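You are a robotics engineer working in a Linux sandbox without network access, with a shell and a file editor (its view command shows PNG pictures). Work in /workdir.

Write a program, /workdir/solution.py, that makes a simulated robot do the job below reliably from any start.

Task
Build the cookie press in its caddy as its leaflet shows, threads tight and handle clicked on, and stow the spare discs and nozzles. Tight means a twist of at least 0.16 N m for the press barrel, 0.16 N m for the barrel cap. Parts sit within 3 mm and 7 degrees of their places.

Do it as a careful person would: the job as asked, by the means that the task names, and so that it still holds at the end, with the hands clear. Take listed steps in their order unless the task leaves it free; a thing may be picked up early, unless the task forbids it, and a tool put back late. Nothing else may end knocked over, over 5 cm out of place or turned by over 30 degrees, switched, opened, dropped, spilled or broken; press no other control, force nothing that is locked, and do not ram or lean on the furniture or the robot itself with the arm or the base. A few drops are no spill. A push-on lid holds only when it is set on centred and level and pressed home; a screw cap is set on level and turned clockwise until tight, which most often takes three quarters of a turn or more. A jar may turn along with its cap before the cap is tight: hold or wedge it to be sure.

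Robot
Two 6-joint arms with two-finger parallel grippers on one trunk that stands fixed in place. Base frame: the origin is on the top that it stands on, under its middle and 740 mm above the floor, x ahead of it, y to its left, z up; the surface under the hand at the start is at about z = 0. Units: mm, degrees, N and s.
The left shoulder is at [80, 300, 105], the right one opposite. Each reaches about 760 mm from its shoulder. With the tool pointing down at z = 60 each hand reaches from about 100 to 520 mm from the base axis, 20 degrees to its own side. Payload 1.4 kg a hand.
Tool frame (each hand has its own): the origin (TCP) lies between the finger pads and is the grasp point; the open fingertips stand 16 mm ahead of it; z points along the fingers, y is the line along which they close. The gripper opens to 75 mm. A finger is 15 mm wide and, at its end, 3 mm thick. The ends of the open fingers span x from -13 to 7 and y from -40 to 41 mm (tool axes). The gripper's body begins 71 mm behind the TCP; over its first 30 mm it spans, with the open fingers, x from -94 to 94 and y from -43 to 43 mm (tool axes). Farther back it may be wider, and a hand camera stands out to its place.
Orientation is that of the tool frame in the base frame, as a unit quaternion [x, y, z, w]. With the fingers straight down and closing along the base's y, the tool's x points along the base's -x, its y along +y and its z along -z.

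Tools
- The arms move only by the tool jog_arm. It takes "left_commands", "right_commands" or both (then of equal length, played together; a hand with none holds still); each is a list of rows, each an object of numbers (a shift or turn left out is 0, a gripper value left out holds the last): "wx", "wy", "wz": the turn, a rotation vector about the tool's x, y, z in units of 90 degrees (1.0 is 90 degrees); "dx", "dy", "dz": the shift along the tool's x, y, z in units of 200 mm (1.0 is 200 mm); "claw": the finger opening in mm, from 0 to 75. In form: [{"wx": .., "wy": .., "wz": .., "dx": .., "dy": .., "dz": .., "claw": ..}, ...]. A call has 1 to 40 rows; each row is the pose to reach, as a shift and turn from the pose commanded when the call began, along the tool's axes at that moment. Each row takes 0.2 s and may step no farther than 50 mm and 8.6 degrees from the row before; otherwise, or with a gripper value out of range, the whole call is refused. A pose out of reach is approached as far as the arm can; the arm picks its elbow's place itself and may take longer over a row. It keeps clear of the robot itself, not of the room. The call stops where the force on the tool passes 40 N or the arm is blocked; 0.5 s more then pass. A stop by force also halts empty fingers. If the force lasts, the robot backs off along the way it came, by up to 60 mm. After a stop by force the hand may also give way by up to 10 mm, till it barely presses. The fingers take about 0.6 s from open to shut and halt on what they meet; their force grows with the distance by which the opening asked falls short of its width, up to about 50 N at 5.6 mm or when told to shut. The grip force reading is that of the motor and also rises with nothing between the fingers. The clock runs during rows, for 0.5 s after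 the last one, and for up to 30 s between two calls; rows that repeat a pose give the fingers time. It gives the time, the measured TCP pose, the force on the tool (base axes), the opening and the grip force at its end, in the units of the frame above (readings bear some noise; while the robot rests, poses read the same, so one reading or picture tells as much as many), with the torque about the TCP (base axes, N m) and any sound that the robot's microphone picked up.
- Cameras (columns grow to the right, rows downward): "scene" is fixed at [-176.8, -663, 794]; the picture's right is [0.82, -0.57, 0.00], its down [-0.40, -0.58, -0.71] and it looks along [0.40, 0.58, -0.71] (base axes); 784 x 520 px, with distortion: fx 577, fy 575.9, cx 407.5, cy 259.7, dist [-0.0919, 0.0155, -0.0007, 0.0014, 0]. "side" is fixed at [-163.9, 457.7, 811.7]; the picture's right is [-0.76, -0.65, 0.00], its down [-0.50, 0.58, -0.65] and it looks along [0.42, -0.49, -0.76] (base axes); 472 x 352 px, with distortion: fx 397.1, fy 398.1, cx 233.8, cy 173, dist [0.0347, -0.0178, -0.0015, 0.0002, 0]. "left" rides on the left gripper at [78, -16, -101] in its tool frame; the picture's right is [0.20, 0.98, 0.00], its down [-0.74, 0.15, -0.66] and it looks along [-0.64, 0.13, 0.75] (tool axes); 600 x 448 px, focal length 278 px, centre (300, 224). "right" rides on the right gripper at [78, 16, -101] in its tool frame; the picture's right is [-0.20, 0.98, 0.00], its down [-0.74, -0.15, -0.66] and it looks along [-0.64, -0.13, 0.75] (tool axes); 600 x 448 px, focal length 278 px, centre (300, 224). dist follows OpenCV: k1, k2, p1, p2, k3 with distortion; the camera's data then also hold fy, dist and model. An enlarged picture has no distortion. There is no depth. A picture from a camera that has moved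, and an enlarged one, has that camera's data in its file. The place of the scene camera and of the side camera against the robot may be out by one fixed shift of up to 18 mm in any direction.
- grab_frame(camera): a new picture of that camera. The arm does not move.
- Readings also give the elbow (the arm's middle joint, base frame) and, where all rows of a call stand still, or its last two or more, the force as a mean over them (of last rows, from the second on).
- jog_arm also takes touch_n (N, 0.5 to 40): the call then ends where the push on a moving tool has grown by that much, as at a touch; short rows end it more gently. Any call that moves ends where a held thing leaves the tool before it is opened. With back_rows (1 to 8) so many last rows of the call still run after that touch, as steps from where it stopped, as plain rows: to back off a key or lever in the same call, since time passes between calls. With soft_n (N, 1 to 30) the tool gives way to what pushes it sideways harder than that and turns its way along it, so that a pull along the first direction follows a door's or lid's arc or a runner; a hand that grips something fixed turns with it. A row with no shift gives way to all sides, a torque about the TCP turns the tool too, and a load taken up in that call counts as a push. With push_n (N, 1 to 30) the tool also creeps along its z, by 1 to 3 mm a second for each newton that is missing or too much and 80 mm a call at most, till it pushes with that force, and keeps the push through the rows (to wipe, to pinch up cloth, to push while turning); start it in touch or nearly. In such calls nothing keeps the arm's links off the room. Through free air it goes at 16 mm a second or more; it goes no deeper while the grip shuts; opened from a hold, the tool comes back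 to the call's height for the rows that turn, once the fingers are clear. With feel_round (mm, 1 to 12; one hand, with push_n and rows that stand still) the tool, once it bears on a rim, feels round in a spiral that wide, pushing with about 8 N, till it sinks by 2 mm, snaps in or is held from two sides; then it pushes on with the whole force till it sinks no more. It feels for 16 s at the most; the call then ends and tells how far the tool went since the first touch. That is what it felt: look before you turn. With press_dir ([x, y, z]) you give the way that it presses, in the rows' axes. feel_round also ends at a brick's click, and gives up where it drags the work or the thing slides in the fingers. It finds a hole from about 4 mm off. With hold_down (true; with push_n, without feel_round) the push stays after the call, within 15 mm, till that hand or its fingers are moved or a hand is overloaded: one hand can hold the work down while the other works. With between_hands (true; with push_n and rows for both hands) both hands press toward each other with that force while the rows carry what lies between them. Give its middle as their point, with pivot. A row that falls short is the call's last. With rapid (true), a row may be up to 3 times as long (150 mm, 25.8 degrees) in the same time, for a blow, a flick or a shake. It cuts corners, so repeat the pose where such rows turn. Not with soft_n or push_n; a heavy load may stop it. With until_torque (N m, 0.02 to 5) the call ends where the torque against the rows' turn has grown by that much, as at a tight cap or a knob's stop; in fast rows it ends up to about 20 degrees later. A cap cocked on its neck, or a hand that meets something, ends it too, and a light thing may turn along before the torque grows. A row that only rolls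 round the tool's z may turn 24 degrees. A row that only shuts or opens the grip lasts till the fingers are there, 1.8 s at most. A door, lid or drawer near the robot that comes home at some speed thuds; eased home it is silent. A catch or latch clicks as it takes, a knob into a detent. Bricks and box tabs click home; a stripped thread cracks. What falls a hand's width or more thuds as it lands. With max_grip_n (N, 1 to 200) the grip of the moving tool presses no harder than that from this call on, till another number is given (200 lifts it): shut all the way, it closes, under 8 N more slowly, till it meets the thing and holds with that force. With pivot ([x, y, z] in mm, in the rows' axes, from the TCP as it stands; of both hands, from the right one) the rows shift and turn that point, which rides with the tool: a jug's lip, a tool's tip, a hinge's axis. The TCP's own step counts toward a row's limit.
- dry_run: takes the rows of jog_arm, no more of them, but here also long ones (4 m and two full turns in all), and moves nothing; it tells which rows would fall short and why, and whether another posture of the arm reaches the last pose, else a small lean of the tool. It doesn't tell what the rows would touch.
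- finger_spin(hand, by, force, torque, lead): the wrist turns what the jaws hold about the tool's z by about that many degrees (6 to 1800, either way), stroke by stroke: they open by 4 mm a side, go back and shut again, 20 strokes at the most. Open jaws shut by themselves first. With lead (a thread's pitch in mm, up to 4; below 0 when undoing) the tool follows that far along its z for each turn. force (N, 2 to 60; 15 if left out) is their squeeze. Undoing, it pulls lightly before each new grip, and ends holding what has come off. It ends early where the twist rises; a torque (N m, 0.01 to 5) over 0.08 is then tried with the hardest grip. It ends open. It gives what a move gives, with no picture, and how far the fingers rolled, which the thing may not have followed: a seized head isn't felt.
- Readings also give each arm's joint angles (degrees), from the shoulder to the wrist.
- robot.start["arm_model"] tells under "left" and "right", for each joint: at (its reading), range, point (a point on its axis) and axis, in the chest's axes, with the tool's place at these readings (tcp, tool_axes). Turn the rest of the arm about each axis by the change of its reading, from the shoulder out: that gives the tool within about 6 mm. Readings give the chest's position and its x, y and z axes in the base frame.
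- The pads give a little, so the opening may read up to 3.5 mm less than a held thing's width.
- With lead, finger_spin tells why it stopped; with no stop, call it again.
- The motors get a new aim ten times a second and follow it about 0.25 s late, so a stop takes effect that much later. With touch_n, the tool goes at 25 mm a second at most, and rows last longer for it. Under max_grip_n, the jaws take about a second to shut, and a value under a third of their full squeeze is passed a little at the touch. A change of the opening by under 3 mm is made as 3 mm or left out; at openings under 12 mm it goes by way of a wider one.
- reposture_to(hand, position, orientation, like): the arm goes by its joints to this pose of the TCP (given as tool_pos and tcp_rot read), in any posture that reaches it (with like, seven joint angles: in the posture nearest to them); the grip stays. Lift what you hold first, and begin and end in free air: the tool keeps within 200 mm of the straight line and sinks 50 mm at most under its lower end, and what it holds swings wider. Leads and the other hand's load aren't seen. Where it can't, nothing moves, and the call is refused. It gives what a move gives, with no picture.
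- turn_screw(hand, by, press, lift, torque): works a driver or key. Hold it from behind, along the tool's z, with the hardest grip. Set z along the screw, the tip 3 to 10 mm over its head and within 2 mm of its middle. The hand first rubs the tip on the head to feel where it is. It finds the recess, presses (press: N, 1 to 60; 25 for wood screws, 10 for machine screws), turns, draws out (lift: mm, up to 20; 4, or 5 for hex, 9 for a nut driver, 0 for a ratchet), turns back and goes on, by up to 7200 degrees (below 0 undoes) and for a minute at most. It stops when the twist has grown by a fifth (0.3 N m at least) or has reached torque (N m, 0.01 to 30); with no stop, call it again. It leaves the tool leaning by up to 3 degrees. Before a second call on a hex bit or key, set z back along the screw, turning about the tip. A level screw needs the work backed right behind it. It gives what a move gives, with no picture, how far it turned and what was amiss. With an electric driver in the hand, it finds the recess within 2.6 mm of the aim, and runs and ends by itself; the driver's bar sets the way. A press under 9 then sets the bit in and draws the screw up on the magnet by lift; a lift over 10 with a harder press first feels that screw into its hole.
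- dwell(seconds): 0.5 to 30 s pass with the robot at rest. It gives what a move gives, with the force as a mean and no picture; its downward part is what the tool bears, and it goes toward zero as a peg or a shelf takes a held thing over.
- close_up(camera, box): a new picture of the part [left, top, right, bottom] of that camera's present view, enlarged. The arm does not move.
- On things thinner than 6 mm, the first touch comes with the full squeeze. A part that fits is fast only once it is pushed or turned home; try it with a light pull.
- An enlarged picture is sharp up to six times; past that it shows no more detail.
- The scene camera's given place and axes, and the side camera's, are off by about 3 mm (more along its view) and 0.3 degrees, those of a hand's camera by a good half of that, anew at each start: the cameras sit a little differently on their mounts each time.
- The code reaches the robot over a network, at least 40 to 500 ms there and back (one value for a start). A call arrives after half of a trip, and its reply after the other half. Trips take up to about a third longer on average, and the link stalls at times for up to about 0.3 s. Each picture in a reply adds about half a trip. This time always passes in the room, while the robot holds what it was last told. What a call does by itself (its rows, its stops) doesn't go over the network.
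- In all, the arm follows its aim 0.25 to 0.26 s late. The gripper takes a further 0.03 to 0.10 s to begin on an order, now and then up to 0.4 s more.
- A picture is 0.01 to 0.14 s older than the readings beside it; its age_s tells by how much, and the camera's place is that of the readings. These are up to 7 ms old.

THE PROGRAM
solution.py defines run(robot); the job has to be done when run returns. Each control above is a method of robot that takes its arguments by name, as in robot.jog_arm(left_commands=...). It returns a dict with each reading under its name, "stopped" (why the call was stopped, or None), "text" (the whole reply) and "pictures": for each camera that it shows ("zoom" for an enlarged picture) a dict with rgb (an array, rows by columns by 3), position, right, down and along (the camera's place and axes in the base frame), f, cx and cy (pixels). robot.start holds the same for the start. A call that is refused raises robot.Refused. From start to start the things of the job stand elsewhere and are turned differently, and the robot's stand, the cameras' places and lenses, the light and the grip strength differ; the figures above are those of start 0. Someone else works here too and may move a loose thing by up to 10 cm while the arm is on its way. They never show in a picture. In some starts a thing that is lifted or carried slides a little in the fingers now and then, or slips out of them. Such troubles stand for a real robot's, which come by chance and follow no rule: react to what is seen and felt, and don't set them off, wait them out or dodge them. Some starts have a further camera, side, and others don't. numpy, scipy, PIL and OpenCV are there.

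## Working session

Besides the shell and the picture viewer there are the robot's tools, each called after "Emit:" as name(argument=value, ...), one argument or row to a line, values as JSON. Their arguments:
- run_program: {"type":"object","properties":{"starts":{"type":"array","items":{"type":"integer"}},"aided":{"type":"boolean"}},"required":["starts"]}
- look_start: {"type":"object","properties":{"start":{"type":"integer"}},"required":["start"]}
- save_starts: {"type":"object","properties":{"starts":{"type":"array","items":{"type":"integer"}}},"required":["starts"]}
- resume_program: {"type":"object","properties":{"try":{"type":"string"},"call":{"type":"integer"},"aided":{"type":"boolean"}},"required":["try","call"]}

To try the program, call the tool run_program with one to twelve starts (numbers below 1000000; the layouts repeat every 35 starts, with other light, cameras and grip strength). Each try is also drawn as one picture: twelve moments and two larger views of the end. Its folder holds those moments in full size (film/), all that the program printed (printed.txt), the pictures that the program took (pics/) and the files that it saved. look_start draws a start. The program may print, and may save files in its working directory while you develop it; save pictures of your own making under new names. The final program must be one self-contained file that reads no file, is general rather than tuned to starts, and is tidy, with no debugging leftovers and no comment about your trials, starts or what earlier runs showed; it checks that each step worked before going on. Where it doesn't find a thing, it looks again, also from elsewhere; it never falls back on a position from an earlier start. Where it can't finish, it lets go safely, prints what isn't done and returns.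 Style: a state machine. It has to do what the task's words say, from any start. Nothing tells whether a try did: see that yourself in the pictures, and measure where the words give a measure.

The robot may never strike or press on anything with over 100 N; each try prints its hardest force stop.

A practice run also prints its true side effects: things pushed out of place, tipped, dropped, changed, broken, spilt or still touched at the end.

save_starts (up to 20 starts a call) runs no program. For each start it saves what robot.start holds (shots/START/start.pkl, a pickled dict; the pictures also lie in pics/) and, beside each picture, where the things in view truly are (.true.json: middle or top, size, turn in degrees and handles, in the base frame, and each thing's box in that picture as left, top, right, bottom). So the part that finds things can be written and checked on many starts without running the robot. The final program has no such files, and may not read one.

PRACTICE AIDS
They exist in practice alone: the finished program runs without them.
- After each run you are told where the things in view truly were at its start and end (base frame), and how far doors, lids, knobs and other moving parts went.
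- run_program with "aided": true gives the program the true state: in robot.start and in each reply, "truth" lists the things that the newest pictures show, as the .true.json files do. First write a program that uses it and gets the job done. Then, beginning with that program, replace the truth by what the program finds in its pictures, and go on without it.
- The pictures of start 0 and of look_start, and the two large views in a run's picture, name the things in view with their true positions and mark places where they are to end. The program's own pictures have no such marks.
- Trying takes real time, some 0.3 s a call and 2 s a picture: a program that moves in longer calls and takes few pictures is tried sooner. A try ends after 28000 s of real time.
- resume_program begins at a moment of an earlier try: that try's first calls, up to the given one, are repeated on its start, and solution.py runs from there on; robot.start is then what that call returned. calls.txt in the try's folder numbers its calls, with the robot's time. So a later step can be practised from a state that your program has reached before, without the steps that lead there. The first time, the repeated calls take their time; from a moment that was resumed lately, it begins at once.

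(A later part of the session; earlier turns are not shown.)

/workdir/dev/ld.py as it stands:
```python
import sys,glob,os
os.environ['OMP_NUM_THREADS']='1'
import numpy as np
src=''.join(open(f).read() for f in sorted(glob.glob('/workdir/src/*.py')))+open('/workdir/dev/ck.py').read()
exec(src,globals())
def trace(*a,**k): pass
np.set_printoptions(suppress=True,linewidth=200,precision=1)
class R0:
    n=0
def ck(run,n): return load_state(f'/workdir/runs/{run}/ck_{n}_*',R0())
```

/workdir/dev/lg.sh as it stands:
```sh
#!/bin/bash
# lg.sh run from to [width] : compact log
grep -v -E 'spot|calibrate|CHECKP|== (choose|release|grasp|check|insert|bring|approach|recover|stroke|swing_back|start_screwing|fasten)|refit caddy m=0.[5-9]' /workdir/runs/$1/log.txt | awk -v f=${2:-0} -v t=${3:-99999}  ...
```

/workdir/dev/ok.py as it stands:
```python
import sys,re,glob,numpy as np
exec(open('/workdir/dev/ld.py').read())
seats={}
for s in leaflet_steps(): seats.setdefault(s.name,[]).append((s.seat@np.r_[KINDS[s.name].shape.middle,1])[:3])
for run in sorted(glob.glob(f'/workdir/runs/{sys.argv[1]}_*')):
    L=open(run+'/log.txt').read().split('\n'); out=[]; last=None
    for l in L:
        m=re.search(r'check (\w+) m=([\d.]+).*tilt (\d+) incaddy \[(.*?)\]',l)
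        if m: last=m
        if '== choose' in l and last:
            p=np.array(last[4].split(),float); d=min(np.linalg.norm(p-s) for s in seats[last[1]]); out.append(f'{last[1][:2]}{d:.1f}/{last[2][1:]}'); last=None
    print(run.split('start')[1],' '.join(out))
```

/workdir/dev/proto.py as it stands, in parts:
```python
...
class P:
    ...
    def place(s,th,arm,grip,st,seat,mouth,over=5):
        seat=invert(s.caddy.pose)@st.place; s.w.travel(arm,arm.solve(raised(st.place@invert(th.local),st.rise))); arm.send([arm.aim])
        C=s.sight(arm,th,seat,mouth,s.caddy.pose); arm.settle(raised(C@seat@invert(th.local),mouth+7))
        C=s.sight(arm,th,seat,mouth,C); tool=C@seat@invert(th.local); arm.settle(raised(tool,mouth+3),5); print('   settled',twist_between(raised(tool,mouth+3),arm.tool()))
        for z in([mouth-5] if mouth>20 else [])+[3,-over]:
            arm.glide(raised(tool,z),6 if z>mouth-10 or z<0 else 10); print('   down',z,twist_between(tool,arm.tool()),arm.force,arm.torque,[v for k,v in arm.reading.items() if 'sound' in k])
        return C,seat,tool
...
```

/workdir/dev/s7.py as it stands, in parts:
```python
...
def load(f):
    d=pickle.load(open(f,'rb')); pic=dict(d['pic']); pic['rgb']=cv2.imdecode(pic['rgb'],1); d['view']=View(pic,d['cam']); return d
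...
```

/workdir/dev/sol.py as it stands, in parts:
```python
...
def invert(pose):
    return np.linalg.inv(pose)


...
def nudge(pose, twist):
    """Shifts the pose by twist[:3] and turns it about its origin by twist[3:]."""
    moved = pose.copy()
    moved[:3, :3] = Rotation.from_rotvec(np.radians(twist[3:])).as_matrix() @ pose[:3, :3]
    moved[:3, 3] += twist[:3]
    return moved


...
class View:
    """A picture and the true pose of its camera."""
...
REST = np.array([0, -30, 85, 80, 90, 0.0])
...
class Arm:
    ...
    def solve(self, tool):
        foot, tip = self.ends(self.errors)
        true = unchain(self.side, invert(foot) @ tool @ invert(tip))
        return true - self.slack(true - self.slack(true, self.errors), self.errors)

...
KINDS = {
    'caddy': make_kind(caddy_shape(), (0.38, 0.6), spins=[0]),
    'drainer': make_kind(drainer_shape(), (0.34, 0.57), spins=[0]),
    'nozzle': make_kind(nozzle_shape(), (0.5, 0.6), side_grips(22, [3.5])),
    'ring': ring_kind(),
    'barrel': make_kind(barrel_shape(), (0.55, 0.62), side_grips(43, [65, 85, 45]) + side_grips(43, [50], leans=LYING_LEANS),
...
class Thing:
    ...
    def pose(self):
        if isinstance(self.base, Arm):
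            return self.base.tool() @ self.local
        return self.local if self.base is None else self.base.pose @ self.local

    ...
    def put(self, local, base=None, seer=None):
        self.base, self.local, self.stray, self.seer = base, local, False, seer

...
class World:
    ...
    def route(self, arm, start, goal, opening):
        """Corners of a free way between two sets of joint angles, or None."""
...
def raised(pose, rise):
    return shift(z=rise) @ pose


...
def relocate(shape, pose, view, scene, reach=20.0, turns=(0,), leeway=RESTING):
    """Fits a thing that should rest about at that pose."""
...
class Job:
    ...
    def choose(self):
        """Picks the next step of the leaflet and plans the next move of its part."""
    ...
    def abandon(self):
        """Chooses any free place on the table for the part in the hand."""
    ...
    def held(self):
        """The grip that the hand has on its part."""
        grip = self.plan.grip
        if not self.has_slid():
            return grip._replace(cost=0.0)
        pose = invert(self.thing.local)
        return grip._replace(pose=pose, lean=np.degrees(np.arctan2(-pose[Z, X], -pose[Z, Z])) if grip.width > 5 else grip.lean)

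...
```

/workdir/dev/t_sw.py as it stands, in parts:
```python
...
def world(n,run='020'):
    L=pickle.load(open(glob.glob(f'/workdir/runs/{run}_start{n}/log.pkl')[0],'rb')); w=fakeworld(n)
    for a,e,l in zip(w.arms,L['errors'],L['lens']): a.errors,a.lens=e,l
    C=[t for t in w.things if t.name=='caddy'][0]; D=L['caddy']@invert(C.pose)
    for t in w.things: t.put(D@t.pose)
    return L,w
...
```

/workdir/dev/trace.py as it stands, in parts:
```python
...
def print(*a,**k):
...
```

Emit:
run_program(
  starts=[321261,209542,878918,447369,183715,874511,914902,83198],
  aided=true,
)

```text
start 321261: the program ran to its end; ended at 1267 s after 633 calls; force stops 0; side effects: none; picture: runs/048_start321261/film.png
truly, at the start (base frame, mm): cookie press caddy middle [243.0, -19.0, 14.0], turned -98.0 degrees; six-sided foot ring middle [386.0, -128.0, 14.0], turned -127.0 degrees; red pattern disc middle [258.0, 296.0, 18.0], turned -109.0 degrees; green pattern disc middle [337.0, 234.0, 26.0], turned -109.0 degrees; blue pattern disc middle [314.0, 306.0, 26.0], turned -109.0 degrees; yellow pattern disc middle [294.0, 249.0, 26.0], turned -109.0 degrees; purple pattern disc middle [357.0, 291.0, 26.0], turned -109.0 degrees; plunger middle [323.0, -439.0, 80.0], turned 121.0 degrees; icing nozzle middle [348.0, 399.0, 20.0], turned -36.0 degrees; icing nozzle middle [53.0, 151.0, 20.0], turned 162.0 degrees; icing nozzle middle [245.0, 412.0, 20.0], turned -81.0 degrees; icing nozzle middle [128.0, -98.0, 20.0], turned 134.0 degrees; press barrel middle [375.0, -293.0, 25.0], turned -15.0 degrees; barrel cap middle [387.0, 103.0, 9.0], turned -166.0 degrees; plunger handle middle [242.0, -266.0, 14.0], turned -57.0 degrees; disc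 drainer middle [300.0, 281.0, 10.0], turned -109.0 degrees
truly, at the end (base frame, mm): cookie press caddy middle [243.0, -19.0, 14.0], turned -98.0 degrees; six-sided foot ring middle [243.0, -19.0, 28.0], turned -99.0 degrees; red pattern disc middle [243.0, -20.0, 41.0], turned -161.0 degrees; green pattern disc middle [284.0, 96.0, 34.0], turned 82.0 degrees; blue pattern disc middle [277.0, 42.0, 34.0], turned 82.0 degrees; yellow pattern disc middle [240.0, 102.0, 34.0], turned 82.0 degrees; purple pattern disc middle [233.0, 48.0, 34.0], turned 83.0 degrees; plunger middle [243.0, -19.0, 123.0], turned -155.0 degrees; icing nozzle middle [251.0, -135.0, 34.0], turned -104.0 degrees; icing nozzle middle [213.0, -82.0, 34.0], turned 111.0 degrees; icing nozzle middle [206.0, -130.0, 34.0], turned 119.0 degrees; icing nozzle middle [258.0, -88.0, 34.0], turned 112.0 degrees; press barrel middle [243.0, -19.0, 95.0], turned -122.0 degrees; barrel cap middle [243.0, -19.0, 155.0], turned 159.0 degrees; plunger handle middle [243.0, -19.0, 205.0], turned -63.0 degrees; disc drainer middle [300.0, 281.0, 10.0], turned -109.0 degrees
Setback: the right arm was stopped
The press is built and the spare parts are stowed.

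start 209542: the program ran to its end; ended at 1547 s after 662 calls; force stops 0; side effects: none; picture: runs/048_start209542/film.png
truly, at the start (base frame, mm): cookie press caddy middle [278.0, -164.0, 14.0], turned -95.0 degrees; six-sided foot ring middle [327.0, 80.0, 14.0], turned -35.0 degrees; red pattern disc middle [343.0, 206.0, 18.0], turned -90.0 degrees; green pattern disc middle [438.0, 175.0, 26.0], turned -89.0 degrees; blue pattern disc middle [393.0, 234.0, 26.0], turned -89.0 degrees; yellow pattern disc middle [393.0, 174.0, 26.0], turned -89.0 degrees; purple pattern disc middle [438.0, 235.0, 26.0], turned -89.0 degrees; plunger middle [514.0, -374.0, 80.0], turned -160.0 degrees; icing nozzle middle [136.0, 154.0, 20.0], turned 7.0 degrees; icing nozzle middle [232.0, 338.0, 20.0], turned -9.0 degrees; icing nozzle middle [543.0, 263.0, 20.0], turned -12.0 degrees; icing nozzle middle [313.0, 393.0, 20.0], turned -141.0 degrees; press barrel middle [506.0, -275.0, 25.0], turned -169.0 degrees; barrel cap middle [182.0, -431.0, 9.0], turned -177.0 degrees; plunger handle middle [91.0, -41.0, 14.0], turned -111.0 degrees; disc drainer middle [388.0, 206.0, 10.0], turned -90.0 degrees
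truly, at the end (base frame, mm): cookie press caddy middle [278.0, -164.0, 14.0], turned -95.0 degrees; six-sided foot ring middle [278.0, -165.0, 28.0], turned -36.0 degrees; red pattern disc middle [279.0, -165.0, 41.0], turned -144.0 degrees; green pattern disc middle [313.0, -50.0, 34.0], turned 86.0 degrees; blue pattern disc middle [308.0, -101.0, 34.0], turned 87.0 degrees; yellow pattern disc middle [269.0, -44.0, 34.0], turned 86.0 degrees; plunger middle [278.0, -165.0, 123.0], turned -118.0 degrees; icing nozzle middle [296.0, -232.0, 34.0], turned 34.0 degrees; icing nozzle middle [251.0, -228.0, 34.0], turned -146.0 degrees; icing nozzle middle [293.0, -280.0, 34.0], turned -107.0 degrees; icing nozzle middle [247.0, -276.0, 34.0], turned 102.0 degrees; press barrel middle [278.0, -165.0, 95.0], turned 143.0 degrees; barrel cap middle [278.0, -165.0, 155.0], turned -61.0 degrees; plunger handle middle [278.0, -165.0, 205.0], turned 108.0 degrees; disc drainer middle [386.0, 205.0, 10.0], turned -90.0 degrees; drilled rail middle [350.0, 490.0, 12.0], turned 0.0 degrees
Setback: there is no way to take the nozzle part to its place
Setback: the red part is not in its place
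The press is built and the spare parts are stowed.

start 878918: the program ran to its end; ended at 1071 s after 567 calls; force stops 0; side effects: none; picture: runs/048_start878918/film.png
truly, at the start (base frame, mm): cookie press caddy middle [300.0, -120.0, 14.0], turned -90.0 degrees; six-sided foot ring middle [427.0, -311.0, 14.0], turned -167.0 degrees; red pattern disc middle [259.0, 195.0, 18.0], turned -95.0 degrees; green pattern disc middle [351.0, 155.0, 26.0], turned -95.0 degrees; blue pattern disc middle [312.0, 219.0, 26.0], turned -95.0 degrees; yellow pattern disc middle [306.0, 159.0, 26.0], turned -95.0 degrees; purple pattern disc middle [357.0, 215.0, 26.0], turned -95.0 degrees; plunger middle [449.0, -434.0, 80.0], turned 22.0 degrees; icing nozzle middle [217.0, -32.0, 20.0], turned 10.0 degrees; icing nozzle middle [304.0, 92.0, 20.0], turned 167.0 degrees; icing nozzle middle [411.0, -65.0, 20.0], turned -4.0 degrees; icing nozzle middle [115.0, -97.0, 20.0], turned -31.0 degrees; press barrel middle [187.0, -252.0, 25.0], turned -62.0 degrees; barrel cap middle [425.0, -163.0, 9.0], turned 89.0 degrees; plunger handle middle [273.0, -446.0, 14.0], turned -93.0 degrees; drilled rail middle [350.0, 390.0, 12.0], turned 0.0 degrees
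truly, at the end (base frame, mm): cookie press caddy middle [300.0, -120.0, 14.0], turned -90.0 degrees; six-sided foot ring middle [300.0, -120.0, 28.0], turned -31.0 degrees; red pattern disc middle [301.0, -120.0, 41.0], turned -21.0 degrees; green pattern disc middle [325.0, -2.0, 34.0], turned 90.0 degrees; blue pattern disc middle [324.0, -58.0, 34.0], turned -90.0 degrees; yellow pattern disc middle [281.0, 0.0, 34.0], turned 90.0 degrees; purple pattern disc middle [280.0, -55.0, 34.0], turned -90.0 degrees; plunger middle [300.0, -120.0, 123.0], turned 73.0 degrees; icing nozzle middle [278.0, -186.0, 34.0], turned -93.0 degrees; icing nozzle middle [278.0, -234.0, 34.0], turned -124.0 degrees; icing nozzle middle [324.0, -186.0, 34.0], turned 69.0 degrees; icing nozzle middle [324.0, -234.0, 34.0], turned -84.0 degrees; press barrel middle [300.0, -120.0, 95.0], turned -139.0 degrees; barrel cap middle [300.0, -120.0, 155.0], turned 63.0 degrees; plunger handle middle [300.0, -120.0, 205.0], turned -19.0 degrees; square post middle [370.0, 470.0, 93.0], turned -90.0 degrees
The press is built and the spare parts are stowed.

start 447369: the program ran to its end; ended at 1140 s after 598 calls; force stops 0; side effects: none; picture: runs/048_start447369/film.png
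truly, at the start (base frame, mm): cookie press caddy middle [311.0, -60.0, 14.0], turned -97.0 degrees; six-sided foot ring middle [436.0, -191.0, 14.0], turned 54.0 degrees; red pattern disc middle [295.0, 210.0, 18.0], turned -108.0 degrees; green pattern disc middle [375.0, 150.0, 26.0], turned -108.0 degrees; blue pattern disc middle [352.0, 221.0, 26.0], turned -108.0 degrees; yellow pattern disc middle [333.0, 164.0, 26.0], turned -108.0 degrees; purple pattern disc middle [394.0, 207.0, 26.0], turned -108.0 degrees; plunger middle [122.0, -393.0, 80.0], turned -46.0 degrees; icing nozzle middle [479.0, 301.0, 20.0], turned -162.0 degrees; icing nozzle middle [192.0, 153.0, 20.0], turned 96.0 degrees; icing nozzle middle [209.0, 6.0, 20.0], turned -98.0 degrees; icing nozzle middle [115.0, 84.0, 20.0], turned 176.0 degrees; press barrel middle [389.0, -424.0, 25.0], turned -1.0 degrees; barrel cap middle [123.0, -30.0, 9.0], turned 34.0 degrees; plunger handle middle [332.0, -266.0, 14.0], turned 26.0 degrees; disc drainer middle [338.0, 196.0, 10.0], turned -108.0 degrees
truly, at the end (base frame, mm): cookie press caddy middle [311.0, -60.0, 14.0], turned -97.0 degrees; six-sided foot ring middle [311.0, -60.0, 28.0], turned 22.0 degrees; red pattern disc middle [311.0, -60.0, 41.0], turned -69.0 degrees; green pattern disc middle [349.0, 55.0, 34.0], turned -97.0 degrees; blue pattern disc middle [343.0, 1.0, 34.0], turned 83.0 degrees; yellow pattern disc middle [306.0, 61.0, 34.0], turned 83.0 degrees; purple pattern disc middle [300.0, 6.0, 34.0], turned 83.0 degrees; plunger middle [311.0, -60.0, 123.0], turned 59.0 degrees; icing nozzle middle [274.0, -171.0, 34.0], turned 127.0 degrees; icing nozzle middle [320.0, -177.0, 34.0], turned 41.0 degrees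; icing nozzle middle [326.0, -129.0, 34.0], turned -129.0 degrees; icing nozzle middle [281.0, -123.0, 34.0], turned 148.0 degrees; press barrel middle [311.0, -60.0, 95.0], turned -117.0 degrees; barrel cap middle [311.0, -60.0, 155.0], turned -64.0 degrees; plunger handle middle [310.0, -60.0, 205.0], turned 61.0 degrees; disc drainer middle [338.0, 196.0, 10.0], turned -108.0 degrees
Setback: the cap part is not where it was
The press is built and the spare parts are stowed.

start 183715: the program ran to its end; ended at 1227 s after 626 calls; force stops 0; side effects: none; picture: runs/048_start183715/film.png
truly, at the start (base frame, mm): cookie press caddy middle [308.0, -163.0, 14.0], turned -109.0 degrees; six-sided foot ring middle [147.0, -150.0, 14.0], turned 30.0 degrees; red pattern disc middle [348.0, 79.0, 18.0], turned -73.0 degrees; green pattern disc middle [448.0, 77.0, 26.0], turned -73.0 degrees; blue pattern disc middle [387.0, 121.0, 26.0], turned -73.0 degrees; yellow pattern disc middle [405.0, 63.0, 26.0], turned -73.0 degrees; purple pattern disc middle [430.0, 134.0, 26.0], turned -73.0 degrees; plunger middle [250.0, -516.0, 80.0], turned -49.0 degrees; icing nozzle middle [172.0, 332.0, 20.0], turned 110.0 degrees; icing nozzle middle [151.0, 86.0, 20.0], turned 4.0 degrees; icing nozzle middle [125.0, 173.0, 20.0], turned 139.0 degrees; icing nozzle middle [482.0, 266.0, 20.0], turned 84.0 degrees; press barrel middle [211.0, -401.0, 25.0], turned -179.0 degrees; barrel cap middle [427.0, -373.0, 9.0], turned -73.0 degrees; plunger handle middle [438.0, -264.0, 14.0], turned 179.0 degrees; drilled rail middle [350.0, 390.0, 12.0], turned 0.0 degrees
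truly, at the end (base frame, mm): cookie press caddy middle [308.0, -163.0, 14.0], turned -109.0 degrees; six-sided foot ring middle [308.0, -163.0, 28.0], turned 70.0 degrees; red pattern disc middle [308.0, -163.0, 41.0], turned 10.0 degrees; green pattern disc middle [370.0, -59.0, 34.0], turned -109.0 degrees; blue pattern disc middle [352.0, -111.0, 34.0], turned -109.0 degrees; yellow pattern disc middle [328.0, -43.0, 34.0], turned -109.0 degrees; purple pattern disc middle [310.0, -94.0, 34.0], turned -108.0 degrees; plunger middle [308.0, -163.0, 123.0], turned 28.0 degrees; icing nozzle middle [251.0, -264.0, 34.0], turned 11.0 degrees; icing nozzle middle [309.0, -234.0, 34.0], turned -58.0 degrees; icing nozzle middle [266.0, -218.0, 34.0], turned 101.0 degrees; icing nozzle middle [293.0, -279.0, 34.0], turned 6.0 degrees; press barrel middle [308.0, -163.0, 95.0], turned 175.0 degrees; barrel cap middle [308.0, -163.0, 155.0], turned -27.0 degrees; plunger handle middle [308.0, -163.0, 205.0], turned 175.0 degrees; square post middle [370.0, 470.0, 93.0], turned -90.0 degrees
Setback: there is no way to take the green part to its place
Setback: the left arm was stopped
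The press is built and the spare parts are stowed.

start 874511: the program ran to its end; ended at 1198 s after 646 calls; force stops 0; side effects: none; picture: runs/048_start874511/film.png
truly, at the start (base frame, mm): cookie press caddy middle [283.0, -197.0, 14.0], turned -89.0 degrees; six-sided foot ring middle [348.0, -412.0, 14.0], turned -57.0 degrees; red pattern disc middle [325.0, 65.0, 18.0], turned -100.0 degrees; green pattern disc middle [413.0, 18.0, 26.0], turned -100.0 degrees; blue pattern disc middle [379.0, 85.0, 26.0], turned -100.0 degrees; yellow pattern disc middle [369.0, 25.0, 26.0], turned -100.0 degrees; purple pattern disc middle [424.0, 77.0, 26.0], turned -100.0 degrees; plunger middle [332.0, -618.0, 80.0], turned -138.0 degrees; icing nozzle middle [111.0, -139.0, 20.0], turned 158.0 degrees; icing nozzle middle [385.0, 193.0, 20.0], turned 92.0 degrees; icing nozzle middle [220.0, 58.0, 20.0], turned 77.0 degrees; icing nozzle middle [183.0, -290.0, 20.0], turned 129.0 degrees; press barrel middle [417.0, -209.0, 25.0], turned 6.0 degrees; barrel cap middle [143.0, -381.0, 9.0], turned -32.0 degrees; plunger handle middle [207.0, -591.0, 14.0], turned -153.0 degrees; square post middle [370.0, 370.0, 93.0], turned -90.0 degrees
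truly, at the end (base frame, mm): cookie press caddy middle [283.0, -197.0, 14.0], turned -89.0 degrees; six-sided foot ring middle [283.0, -197.0, 28.0], turned -30.0 degrees; red pattern disc middle [284.0, -197.0, 41.0], turned -57.0 degrees; green pattern disc middle [306.0, -80.0, 34.0], turned -89.0 degrees; blue pattern disc middle [307.0, -134.0, 34.0], turned -89.0 degrees; yellow pattern disc middle [262.0, -80.0, 34.0], turned -89.0 degrees; purple pattern disc middle [263.0, -133.0, 34.0], turned -89.0 degrees; plunger middle [283.0, -197.0, 123.0], turned -64.0 degrees; icing nozzle middle [263.0, -264.0, 34.0], turned 125.0 degrees; icing nozzle middle [264.0, -311.0, 34.0], turned -139.0 degrees; icing nozzle middle [310.0, -310.0, 34.0], turned 21.0 degrees; icing nozzle middle [308.0, -263.0, 34.0], turned 66.0 degrees; press barrel middle [283.0, -197.0, 95.0], turned -161.0 degrees; barrel cap middle [283.0, -197.0, 155.0], turned -42.0 degrees; plunger handle middle [283.0, -197.0, 205.0], turned -62.0 degrees; square post middle [370.0, 370.0, 93.0], turned -90.0 degrees
Setback: there is no way to take the nozzle part to its place
The press is built and the spare parts are stowed.

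start 914902: the program ran to its end; ended at 1250 s after 579 calls; force stops 0; side effects: none; picture: runs/048_start914902/film.png
truly, at the start (base frame, mm): cookie press caddy middle [210.0, -105.0, 14.0], turned -41.0 degrees; six-sided foot ring middle [166.0, -368.0, 14.0], turned 14.0 degrees; red pattern disc middle [325.0, 166.0, 18.0], turned -69.0 degrees; green pattern disc middle [425.0, 171.0, 26.0], turned -69.0 degrees; blue pattern disc middle [362.0, 211.0, 26.0], turned -69.0 degrees; yellow pattern disc middle [383.0, 155.0, 26.0], turned -69.0 degrees; purple pattern disc middle [404.0, 227.0, 26.0], turned -69.0 degrees; plunger middle [409.0, -21.0, 80.0], turned 142.0 degrees; icing nozzle middle [232.0, 311.0, 20.0], turned -77.0 degrees; icing nozzle middle [509.0, 249.0, 20.0], turned -71.0 degrees; icing nozzle middle [341.0, 61.0, 20.0], turned -103.0 degrees; icing nozzle middle [191.0, 118.0, 20.0], turned 13.0 degrees; press barrel middle [421.0, -167.0, 25.0], turned 108.0 degrees; barrel cap middle [402.0, -420.0, 9.0], turned 156.0 degrees; plunger handle middle [401.0, -312.0, 14.0], turned -129.0 degrees; disc drainer middle [367.0, 183.0, 10.0], turned -69.0 degrees
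truly, at the end (base frame, mm): cookie press caddy middle [210.0, -105.0, 14.0], turned -41.0 degrees; six-sided foot ring middle [210.0, -105.0, 28.0], turned 138.0 degrees; red pattern disc middle [210.0, -105.0, 41.0], turned -57.0 degrees; green pattern disc middle [137.0, -11.0, 34.0], turned -40.0 degrees; blue pattern disc middle [177.0, -46.0, 34.0], turned -40.0 degrees; yellow pattern disc middle [107.0, -44.0, 34.0], turned -40.0 degrees; purple pattern disc middle [149.0, -80.0, 34.0], turned -40.0 degrees; plunger middle [210.0, -106.0, 123.0], turned 156.0 degrees; icing nozzle middle [282.0, -196.0, 34.0], turned -105.0 degrees; icing nozzle middle [312.0, -161.0, 34.0], turned -130.0 degrees; icing nozzle middle [276.0, -130.0, 34.0], turned 141.0 degrees; icing nozzle middle [246.0, -165.0, 34.0], turned 22.0 degrees; press barrel middle [210.0, -105.0, 95.0], turned 86.0 degrees; barrel cap middle [210.0, -105.0, 155.0], turned -140.0 degrees; plunger handle middle [210.0, -106.0, 205.0], turned -62.0 degrees; disc drainer middle [368.0, 183.0, 10.0], turned -68.0 degrees
Setback: the nozzle part is not where it was
The press is built and the spare parts are stowed.

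start 83198: the program ran to its end; ended at 1437 s after 628 calls; force stops 0; side effects: none; picture: runs/048_start83198/film.png
truly, at the start (base frame, mm): cookie press caddy middle [291.0, -5.0, 14.0], turned -90.0 degrees; six-sided foot ring middle [239.0, -229.0, 14.0], turned 105.0 degrees; red pattern disc middle [316.0, 228.0, 18.0], turned -87.0 degrees; green pattern disc middle [413.0, 201.0, 26.0], turned -87.0 degrees; blue pattern disc middle [364.0, 259.0, 26.0], turned -87.0 degrees; yellow pattern disc middle [368.0, 199.0, 26.0], turned -87.0 degrees; purple pattern disc middle [409.0, 261.0, 26.0], turned -87.0 degrees; plunger middle [442.0, -271.0, 80.0], turned 145.0 degrees; icing nozzle middle [366.0, 325.0, 20.0], turned -14.0 degrees; icing nozzle middle [114.0, 94.0, 20.0], turned 97.0 degrees; icing nozzle middle [187.0, 64.0, 20.0], turned 130.0 degrees; icing nozzle middle [408.0, 380.0, 20.0], turned 161.0 degrees; press barrel middle [404.0, 42.0, 25.0], turned -92.0 degrees; barrel cap middle [117.0, -100.0, 9.0], turned 146.0 degrees; plunger handle middle [199.0, -346.0, 14.0], turned -18.0 degrees; disc drainer middle [361.0, 230.0, 10.0], turned -87.0 degrees
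truly, at the end (base frame, mm): cookie press caddy middle [291.0, -5.0, 14.0], turned -90.0 degrees; six-sided foot ring middle [291.0, -5.0, 28.0], turned 150.0 degrees; red pattern disc middle [292.0, -5.0, 41.0], turned -120.0 degrees; green pattern disc middle [315.0, 114.0, 34.0], turned 91.0 degrees; blue pattern disc middle [316.0, 60.0, 34.0], turned 91.0 degrees; yellow pattern disc middle [270.0, 111.0, 34.0], turned -89.0 degrees; purple pattern disc middle [270.0, 57.0, 34.0], turned -89.0 degrees; plunger middle [291.0, -5.0, 123.0], turned -165.0 degrees; icing nozzle middle [269.0, -119.0, 34.0], turned -165.0 degrees; icing nozzle middle [270.0, -71.0, 34.0], turned 50.0 degrees; icing nozzle middle [316.0, -71.0, 34.0], turned 97.0 degrees; icing nozzle middle [316.0, -120.0, 34.0], turned 121.0 degrees; press barrel middle [291.0, -5.0, 95.0], turned -94.0 degrees; barrel cap middle [291.0, -5.0, 155.0], turned -160.0 degrees; plunger handle middle [291.0, -5.0, 205.0], turned 136.0 degrees; disc drainer middle [360.0, 230.0, 10.0], turned -87.0 degrees
Setback: the nozzle part is not where it was
The press is built and the spare parts are stowed.
```

```bash
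cd /workdir; python dev/ok.py 048; for s in 321261 183715 209542; do echo == $s; grep '!!' runs/048_start$s/log.txt | grep -v CHECK | cut -c1-250; done
```

```text
183715 gr0.9/.76 bl0.9/.71 ye2.0/.72 pu2.0/.77 no0.8/.70 no0.4/.77 no0.7/.78 no1.0/.73 ri0.0/.59 re0.0/.73 ba0.5/.71 pl0.9/.79 ca0.0/.75 ha0.2/.60
209542 gr0.9/.69 bl0.6/.61 ye1.0/.74 pu0.6/.79 no0.2/.72 no0.7/.75 no1.1/.79 no0.9/.72 ri0.0/.49 re3.0/.73 re1.0/.73 ba0.5/.73 pl1.4/.82 ca0.0/.75 ha1.0/.64
321261 gr1.7/.74 bl1.0/.73 ye1.4/.79 pu1.3/.77 no0.5/.64 no1.3/.74 no0.2/.77 no1.4/.81 ri0.0/.54 re1.0/.79 ba0.5/.72 pl1.0/.75 ca0.0/.83 ha0.2/.61
447369 gr0.9/.74 bl0.5/.68 ye1.5/.73 pu0.0/.77 no1.0/.66 no0.2/.70 no1.3/.71 no1.4/.81 ri1.0/.57 re1.0/.70 ba1.5/.70 pl0.0/.80 ca0.0/.73 ha1.0/.61
83198 gr1.0/.69 bl1.0/.72 ye2.2/.75 pu2.0/.74 no1.0/.67 no1.0/.72 no1.4/.77 no0.0/.69 ri0.0/.55 re1.0/.68 ba1.1/.70 pl0.0/.76 ca0.0/.81 ha0.2/.64
874511 gr1.7/.73 bl1.8/.72 ye1.2/.73 pu0.4/.73 no0.4/.72 no1.0/.76 no1.1/.71 no1.0/.71 ri1.0/.61 re0.0/.73 ba0.5/.75 pl1.4/.79 ca0.0/.78 ha0.2/.66
878918 gr0.0/.71 bl2.0/.78 ye2.2/.76 pu1.0/.78 no0.0/.75 no0.0/.75 no0.0/.76 no0.0/.71 ri0.0/.54 re1.0/.80 ba0.5/.73 pl1.0/.79 ca0.0/.73 ha0.2/.67
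914902 gr1.5/.74 bl1.4/.67 ye2.3/.72 pu2.4/.77 no0.4/.74 no0.6/.70 no0.8/.80 no0.6/.80 ri0.0/.51 re0.0/.72 ba0.5/.74 pl1.1/.77 ca0.0/.74 ha1.1/.66
== 321261
216 !! Setback: the right arm was stopped
216 !! short: row 3 (row 3: the arm would meet the robot's body; short by 9.0 mm and 0.0 degrees)
633 !! The press is built and the spare parts are stowed.
== 183715
92 !! Setback: there is no way to take the green part to its place
304 !! Setback: the left arm was stopped
304 !! short: row 2 (row 2: the arm would meet the robot's body; short by 4.0 mm and 0.0 degrees)
626 !! The press is built and the spare parts are stowed.
== 209542
307 !! Setback: there is no way to take the nozzle part to its place
420 !! Setback: the red part is not in its place
662 !! The press is built and the spare parts are stowed.
```

```bash
cd /workdir; dev/lg.sh 048_start321261 200 250 170; echo ....; dev/lg.sh 048_start183715 290 335 170; echo ....;  dev/lg.sh 048_start209542 390 440 170
```

```text
203 down 4.0 [1.2 0.6 7.5 0.3 -0.4 0 ] [-1.2 0.3 -0.2] 
204 down -5.0 [1.3 0.3 -0.2 0.3 -0.5 -0.1] [-0.6 0.6 2.7] 
208 [62] check nozzle m=0.64 off [0.1 -0.3 0.9 -0.2 -0.1 0 ] err [-0.3 0.1 0.9] tilt 0 incaddy [66.2 24.5 34 ]
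208 == vet nozzle
209 == vet nozzle
210 == vet nozzle
211 plan nozzle right lean 0 final 22 from [59.9 152.1 0 ]
213 [63] approach nozzle m=0.69 moved [-3.8 0.1 -1.2] err [-3.1 1.1 -1.2] tilt 0 incaddy [-141.9 -211.8 20 ]
216 !! the right arm was stopped
216 !! short: row 3 (row 3: the arm would meet the robot's body; short by 9.0 mm and 0.0 degrees)
218 == vet nozzle
218 plan nozzle right lean 40 final 36 from [56 152.2 0 ]
220 [64] approach nozzle m=0.70 moved [2 -1.1 0.4] err [-1 0 0.4] tilt 0 incaddy [-141.9 -211.8 20 ]
228 grasp 20.4 [-0.5 0.3 -0.2 0 0.2 0.2]
231 [66] in hand nozzle m=0.81 moved [1.9 4.1 -1.7 -1.7 0.6 0 ] err [-0.5 1.7 1.7] tilt 0 incaddy [63.7 -22.3 83 ]
241 down 4.0 [1.1 0.6 11.2 0.3 -0.1 -0.2] [-2.1 -3.7 7.3] 
243 down stirred [0.8 0.1 1.6 0 -0.2 -0.3] [-0.2 -0.5 0.3] 
244 down -5.0 [1.4 0.7 0 0.2 -0.2 -0.4] [-3 -2.4 3.6] 
248 [69] check nozzle m=0.74 off [-0.1 -0.4 0.5 0.3 -0.2 0 ] err [-1.1 0.2 0.5] tilt 0 incaddy [66.6 -20.9 34 ]
248 == vet nozzle
248 plan nozzle left lean 30 final 29 from [355.4 395.8 0 ]
....
291 down stirred [0.6 -0.5 6.9 -0.5 -0.3 -0.1] [-0.9 -0.4 -0.3] 
292 down -5.0 [0.5 -0.4 0.5 -0.5 -0.3 -0.1] [0.9 -0.7 1.2] 
296 [77] check nozzle m=0.78 off [0.1 0.3 0.2 0.4 0.1 0 ] err [0.7 0.6 0.2] tilt 0 incaddy [114.6 23.6 34 ]
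296 == vet nozzle
299 plan nozzle left lean 0 stop [165 40.3 0 ] 88 from [149.9 330.9 0 ]
301 [78] approach nozzle m=0.80 moved [0.2 3.8 0.3] err [-6.7 1.2 0.3] tilt 0 incaddy [-423.8 -289.7 20 ]
304 !! the left arm was stopped
304 !! short: row 2 (row 2: the arm would meet the robot's body; short by 4.0 mm and 0.0 degrees)
306 == vet nozzle
307 plan nozzle left lean -15 stop [165 75.3 0 ] 106 from [150.1 334.8 0 ]
310 [79] approach nozzle m=0.73 moved [-1.7 0.4 0.3] err [-8.4 1.5 0.3] tilt 0 incaddy [-423.8 -289.7 20 ]
317 grasp 20.6 [0.1 0.2 -0.3 0.2 -0.1 0 ]
320 [80] in hand nozzle m=0.73 moved [-0.2 0.4 1.7 -0.3 0.3 0 ] err [-5.7 2 -1 ] tilt 1 incaddy [-181.8 -193.8 76 ]
320 == set_down nozzle
329 == vet nozzle
329 plan nozzle right lean 0 final 9 from [165 75.3 0 ]
332 [81] approach nozzle m=0.76 moved [0.1 -3.2 -1 ] err [-4 -0.6 -1 ] tilt 0 incaddy [-179.9 -196.3 20 ]
....
396 grasp 38.2 [-0.1 0 0.6 -0.1 -0.3 0 ]
399 [90] in hand red m=0.60 moved [0.3 -1 1.2 0 0.2 0 ] err [0.1 0.7 -2.9] tilt 0 incaddy [3.2 -1.7 70 ]
403 [91] refit caddy m=0.49 moved [2 1.2 -2.1 0.4 0.9 0.2] 
408 down -5.0 [0.5 0.2 5.7 -0.7 -0.2 0.1] [2 -3.3 5.3] 
416 [93] check red m=0.61 off [1.4 1.9 2.3 1.3 -4.1 0 ] err [-0.7 0.9 0.3] tilt 4 incaddy [-1.2 1.9 43 ]
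418 [95] check red m=0.53 off [2.1 2 1.9 -1.5 -1.5 0 ] err [0.1 1.1 -0.1] tilt 4 incaddy [-1.2 1.9 43 ]
420 [97] check red m=0.73 off [0.8 2.3 2.8 1.3 -4.1 0 ] err [-1.3 1.4 0.8] tilt 4 incaddy [-1.2 1.9 43 ]
420 !! the red part is not in its place
422 == vet red
422 plan red right lean 0 final 42 from [270.6 -171.5 43.8]
425 [99] approach red m=0.71 moved [-0.1 -1.5 -1.2] err [-1.3 -0.1 -0.4] tilt 4 incaddy [-1.2 1.9 43 ]
425 == push_home red
429 down felt [0.3 0.8 0 0.5 -0.5 -0.1] [0.1 0.1 5.2] 
435 down start [17.9 26.6 -2 -0.2 0 0 ] [1 -0.5 -0.3] 
436 down end [13.3 21.2 -0.4 0 -0.2 0 ] [1.1 1.6 1 ] 
440 [101] check red m=0.73 off [-2 -0.8 2.2 -0.1 -1 0 ] err [-1.9 0.2 2.2] tilt 0 incaddy [1 0.1 41 ]
440 == vet barrel
440 plan barrel right lean -45 stop [375 -300.1 0 ] 110 from [555.6 -278 27.5]
```

```bash
cd /workdir; grep -il crack runs/04*/log.txt | head; grep -h -o -E "(thud|crack|clatter)[a-z ]*" runs/04[2-8]*/log.txt | sort | uniq -c; awk 'length>122 {print FILENAME": "FNR": "length}' src/*.py; grep -h "!! Setback" runs/04[24578]*/log.txt | sed 's/^[0-9]* //' | sort | uniq -c | sort -rn
```

```text
src/e_world.py: 52: 125
src/e_world.py: 248: 124
src/e_world.py: 265: 124
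src/e_world.py: 304: 131
src/g_sight.py: 13: 123
src/g_sight.py: 234: 129
src/h_job.py: 183: 123
src/h_job.py: 332: 126
src/h_job.py: 347: 127
src/h_job.py: 488: 126
     12 !! Setback: there is no way to take the nozzle part to its place
     11 !! Setback: there is no way to take the ring part to its place
     10 !! Setback: the nozzle part is not where it was
      4 !! Setback: the nozzle part did not go in
      3 !! Setback: the left arm was stopped
      2 !! Setback: there is no way to take the plunger part to its place
      2 !! Setback: the right arm was stopped
      2 !! Setback: the left arm has no free way
      2 !! Setback: the fingers did not get round the plunger part
      1 !! Setback: there is no way to take the green part to its place
      1 !! Setback: there is no way to take the blue part to its place
      1 !! Setback: the yellow part was not gripped
      1 !! Setback: the yellow part is not in its place
      1 !! Setback: the yellow part did not go in
      1 !! Setback: the right arm was stopped on its way
      1 !! Setback: the right arm cannot reach there
      1 !! Setback: the red part is not in its place
      1 !! Setback: the plunger part did not go in
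      1 !! Setback: the nozzle part was not gripped
      1 !! Setback: the fingers did not get round the ring part
      1 !! Setback: the fingers did not get round the purple part
      1 !! Setback: the fingers did not get round the barrel part
      1 !! Setback: the cap part is not where it was
      1 !! Setback: the caddy is not to be seen
```

```bash
cd /workdir; grep -A2 -E "!! Setback: (the right arm was stopped on its way|the yellow part was not gripped|the nozzle part was not gripped|the fingers did not get round the (barrel|purple)|the caddy is not)" runs/04[24578]*/log.txt | cut -c1-260; cat runs/048_start321261/calls.txt | awk '{print $4}' | sort | uniq -c
```

```text
runs/042_start715085/log.txt:155 !! Setback: the yellow part was not gripped
runs/042_start715085/log.txt-155 == recover yellow t=315.9 real=407
runs/042_start715085/log.txt-156 == choose yellow t=317.8 real=408
--
runs/042_start912664/log.txt:208 !! Setback: the nozzle part was not gripped
runs/042_start912664/log.txt-208 == recover nozzle t=436.7 real=565
runs/042_start912664/log.txt-209 == choose nozzle t=438.5 real=566
--
runs/042_start965796/log.txt:451 !! Setback: the fingers did not get round the barrel part
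runs/042_start965796/log.txt-451 == recover barrel t=831.2 real=1107
runs/042_start965796/log.txt-452 == choose barrel t=832.9 real=1109
--
runs/044_start748483/log.txt:145 !! Setback: the fingers did not get round the purple part
runs/044_start748483/log.txt-145 == recover purple t=351.5 real=528
runs/044_start748483/log.txt-146 == choose purple t=353.4 real=529
--
runs/045_start437382/log.txt:23 !! Setback: the caddy is not to be seen
runs/045_start437382/log.txt-23 == recover green t=None real=179
runs/045_start437382/log.txt-23 == find_caddy green t=None real=179
--
runs/045_start624318/log.txt:437 !! Setback: the right arm was stopped on its way
runs/045_start624318/log.txt-437 !! stopped: stopped in row 14 (right hand): the arm was blocked (arm near the robot's body); the commanded pose is now the measured one None
runs/045_start624318/log.txt-437 == recover ring t=908.1 real=1459
     93 close_up
      3 dry_run
     10 grab_frame
    520 jog_arm
      7 reposture_to
```

```bash
cd /workdir; dev/lg.sh 042_start715085 140 175 170; echo ...; dev/lg.sh 042_start912664 190 232 170; echo ...; dev/lg.sh 042_start965796 432 470 170; echo ...; dev/lg.sh 044_start748483 130 165 170
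```

```text
141 [40] check blue m=0.71 off [0.2 -0.5 -1.3 -0.1 -0.5 0 ] err [0.7 0.2 -1.3] tilt 90 incaddy [-63.2 23.7 34 ]
141 == vet yellow
141 plan yellow left lean 90 final 23 from [388.9 71.1 26 ]
143 [41] refit drainer m=0.57 moved [-0.2 -1.7 0.8 0 -0.1 -0.1] 
143 [42] approach yellow m=0.62 moved [0 -0.1 1.1] err [-1.5 1.7 1.1] tilt 90 incaddy [-244.9 17.2 26 ]
154 grasp 9.9 [0.5 0.1 -0.7 -0.1 0.1 0 ]
155 !! the yellow part was not gripped
156 == vet yellow
156 plan yellow left lean 90 final 53 from [388.7 69.3 26 ]
158 [43] refit drainer m=0.57 moved [0.2 -0.5 0.9 0.2 0 0.1] 
158 [44] approach yellow m=0.62 moved [0.1 -0.3 1.1] err [-2.2 1.1 1.1] tilt 90 incaddy [-245.3 18.1 26 ]
166 grasp 3.0 [0.4 -0.5 -0.5 -0.1 -0.1 0 ]
169 [46] in hand yellow m=0.51 moved [-0.5 -1.4 0.6 0 0.1 -0.1] err [-0.8 0.8 -0.4] tilt 90 incaddy [-115.9 -16.6 72 ]
169 [47] slid yellow m=0.61 moved [-0.4 -2.5 -1.2 -57.2 18.2 -0.2] err [-0.7 -0.4 -2.3] tilt 90 incaddy [-115.9 -16.6 72 ]
...
191 down stirred [-0.8 -0.1 4.7 0.2 -0.4 0.1] [0.7 0.2 0.3] 
192 down -5.0 [-0.4 0 -1 0.2 -0.3 0.2] [0.2 -0.5 4.3] 
197 [56] check purple m=0.73 off [-0.2 0.4 -0.6 0.1 -1.6 -0.1] err [-1.5 0.3 -0.6] tilt 90 incaddy [-64.1 -18.7 34 ]
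197 == vet nozzle
197 plan nozzle left lean -30 final 60 from [374.5 -36 0 ]
199 [57] approach nozzle m=0.83 moved [1.3 -0.5 0 ] err [2.2 1.1 0 ] tilt 0 incaddy [45.4 83.7 20 ]
207 grasp 0.0 [0.2 -0.1 -0.4 0.1 0 -0.1]
208 !! the nozzle part was not gripped
209 == vet nozzle
209 plan nozzle left lean -30 final 69 from [375.8 -36.5 0 ]
211 [58] approach nozzle m=0.10 moved [17.8 -3 0.1] err [-53.5 39.2 0.1] tilt 0 incaddy [89.3 155.5 20 ]
211 !! the nozzle part is not where it was
212 == seek nozzle
216 == vet nozzle
216 plan nozzle right lean 0 final 12 from [449.4 -76.5 0 ]
219 [61] approach nozzle m=0.74 moved [-0.6 -1.2 1.2] err [1.8 1 1.2] tilt 0 incaddy [89.3 155.5 20 ]
231 grasp 20.7 [0.1 0.6 -1.3 0.2 0 0 ]
...
440 == vet barrel
440 plan barrel right lean 20 final 25 from [340 -215.3 0 ]
442 [106] approach barrel m=0.71 moved [3.7 1.9 -2.7] err [-0.1 1.8 -3.2] tilt 0 incaddy [-31.5 -130.5 63 ]
451 !! the fingers did not get round the barrel part
452 == vet barrel
452 plan barrel right lean 20 final 30 from [343.7 -213.4 0 ]
454 [107] approach barrel m=0.69 moved [-1.2 -0.8 1.1] err [-2 0.6 0.6] tilt 0 incaddy [-31.5 -130.5 63 ]
463 grasp 42.0 [-0.9 0.5 0.1 0.1 0.1 0 ]
466 [109] in hand barrel m=0.65 moved [0.5 0.2 -0.9 0 0.4 0 ] err [0.4 0 0.1] tilt 1 incaddy [-0.9 -2.9 168 ]
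...
130 down 4.0 [0.4 -0.5 5.7 0.1 -0.4 0.1] [2 0.4 2.3] 
131 down -5.0 [0.7 -0.3 0.8 0 -0.6 0 ] [-0.4 0.4 5.9] 
136 [46] check yellow m=0.67 off [1.1 0.1 -0.7 -3.3 0.7 0.7] err [-0.2 -1.8 -0.7] tilt 94 incaddy [-119 -22.1 34 ]
136 == vet purple
136 plan purple right lean 90 final 8 from [365.7 -25.3 26 ]
138 [47] refit drainer m=0.44 moved [0.4 -0.4 -1.2 0.1 0.3 -0.2] 
138 [48] approach purple m=0.42 moved [-0.1 -1.5 -1.8] err [-5.4 -0.6 -1.8] tilt 90 incaddy [-41.2 -301.4 26 ]
145 !! the fingers did not get round the purple part
146 == vet purple
146 plan purple right lean 90 final 12 from [366.2 -25.9 26 ]
148 [49] refit drainer m=0.54 moved [0.6 -0.3 -1 0.4 0.2 -0.2] 
148 [50] approach purple m=0.50 moved [0.2 -0.5 -1.3] err [-4.3 -0.1 -1.3] tilt 90 incaddy [-41.2 -301.4 26 ]
156 grasp 3.1 [-0.2 0.3 -1.1 -0.1 0 0 ]
159 [52] in hand purple m=0.32 moved [-0.2 -0.1 0 0 0 -0.1] err [0.1 -0.8 -1.1] tilt 90 incaddy [-67.6 -24.3 69 ]
159 [53] slid purple m=0.36 moved [-3.2 0.4 -1 12.5 70.8 -0.2] err [-2.9 -0.3 -2 ] tilt 90 incaddy [-67.6 -24.3 69 ]
```

```bash
cd /workdir; awk 'length>120 {print FILENAME":"FNR": "$0}' src/*.py
```

```text
src/e_world.py:20:                               cost + 6 * rank + 0.25 * min(abs(lean), 60) + 0.3 * np.clip(max(-lean, lean - 40), 0, 30)))
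src/e_world.py:52:     'barrel': make_kind(barrel_shape(), (0.55, 0.62), side_grips(43, [65, 85, 45]) + side_grips(43, [50], leans=LYING_LEANS),
src/e_world.py:178:     """What is known of the table, and the ways that an arm can take over it while the other one rests or holds a part."""
src/e_world.py:248:                 gaps.append(length(spheres[:, size > 9, None] - theirs) - size[size > 9, None] - other.spheres[big, 4] - 35)
src/e_world.py:265:             return np.c_[self.room(arm, angles, opening, obstacles, load), arm.own_gap(angles, opening, load) - SURELY_FREE]
src/e_world.py:304:             legs = [self.route(arm, start, end, max(opening or 0, arm.opening)) for start, end in zip([arm.angles, *stops], stops)]
src/f_plan.py:51:         cost = (4 * np.maximum(7 - room[able], 0) + 5 * np.maximum(3 - gap[:, 0], 0) + 0.5 * np.maximum(12 - gap[:, 3], 0)
src/g_sight.py:13:     for best in peaks(np.array([score for score, _ in starts]), np.array([start[:3, 3] for _, start in starts]), 2, count):
src/g_sight.py:33:     starts = [slide(shape, tried, views[0], scene, 10)[0] for tried in poses if pinched(tried) and shown(tried) > enough]
src/g_sight.py:62:         self.view = Overview(arm.picture, arm.lens, [(fingers_shape(PEERING), np.eye(4))], np.zeros((0, 3)), np.zeros(0))
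src/g_sight.py:234:             return twist_between(caddy_pose(step), arm.tool(errors=arm.errors + step[first:first + size]) @ arm.lens @ in_camera)
src/h_job.py:183:         for self.thing in sorted(things, key=lambda thing: (thing.setbacks // 4, length(thing.pose[:3, 3] - goal[:3, 3]))):
src/h_job.py:332:                 for stance in stances(self.world, self.arm, thing, raised(pose, drop), {0: held}, loose_opening, 40).values():
src/h_job.py:347:         return grip._replace(pose=pose, lean=np.degrees(np.arctan2(-pose[Z, X], -pose[Z, Z])) if grip.width > 5 else grip.lean)
src/h_job.py:488:         self.swing = Swing(self.tool, self.site[:3, 3], *swing_range(self.world, arm, self.thing, self.tool, self.site[:3, 3],
```

```bash
cd /workdir/dev; python - <<'E'
from ld import *
import pickle, time
j=ck('048_start321261',393)
t=time.time(); s=j.choose(); print(s.__name__, j.thing.name, j.plan.cost, j.plan.final, time.time()-t)
# held/abandon
th=j.thing; arm=j.arm
arm.angles=arm.solve(raised(j.plan.source.place@j.plan.grip.pose,j.plan.source.rise))
th.put(invert(j.plan.grip.pose),arm); arm.load=th
print(j.held().lean, j.abandon().__name__, j.plan.target.place[:3,3])
th.local=nudge(th.local,np.array([0,0,0,0,20.,0])); print(j.held().lean)
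d=pickle.load(open('../runs/048_start321261/d063.pkl','rb')); pic=d['pic']; pic['rgb']=cv2.imdecode(pic['rgb'],1); v=View(pic,d['cam'])
p=[t[1] for t in d['things'] if t[2]][0]
f=relocate(KINDS[d['name']].shape,p,v,[],20,(-6,0,6)); print(d['name'],f.match,f.pose[:3,3],d['fit'][1],d['fit'][0][:3,3])
j=ck('048_start321261',393); a=j.arms[0]
print(j.world.route(a,a.angles,REST,75))
E
cd ..; python - <<'E'
import ast,builtins,sys
src=open('/workdir/dev/sol.py').read()
tree=ast.parse(src)
import symtable
top=symtable.symtable(src,'s','exec'); names={s.get_name() for s in top.get_symbols() if s.is_assigned() or s.is_imported() or s.is_namespace()}
def walk(t):
    for s in t.get_symbols():
        if s.is_global() and s.is_referenced() and s.get_name() not in names and not hasattr(builtins,s.get_name()): print('undefined',t.get_name(),s.get_name())
        if t.get_type()=='function' and s.is_local() and not s.is_referenced() and not s.is_parameter() and s.get_name()!='_' and not any(s.get_name() in [x.get_name() for x in c.get_symbols()] for c in t.get_children()): print('unused',t.get_name(),s.get_name())
    for c in t.get_children(): walk(c)
walk(top)
import re
for n in sorted(set(re.findall(r'def (\w+)',src))|{x for x in names if x.isupper()}):
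    if len(re.findall(r'\b'+n+r'\b',src))<2: print('once',n)
E
```

```text
vet barrel 116.55470166526058 False 7.603386640548706
50 bring [ 375.  -197.1    0. ]
70.0
nozzle 0.6753003931876539 [ 56.  152.2  -1.2] 0.6860644952804944 [ 56.  152.2  -1.2]
[[  0. -30.  85.  80.  90.   0.]]
unused walls i
unused thinned some
unused genexpr image
unused stand_shape y
unused fingers_shape side
unused sphere_table z
unused sphere_table margin
unused body local
unused travel widest
unused relocate middle
unused slid_fit enough
unused search name
unused spot poses
undefined spot trace
undefined run trace
undefined calibrate trace
unused choose placed
undefined review trace
undefined refit trace
undefined approach trace
undefined push_home trace
undefined grasp trace
undefined see_grip trace
undefined insert trace
undefined jiggle trace
undefined stroke trace
undefined press trace
undefined check trace
```

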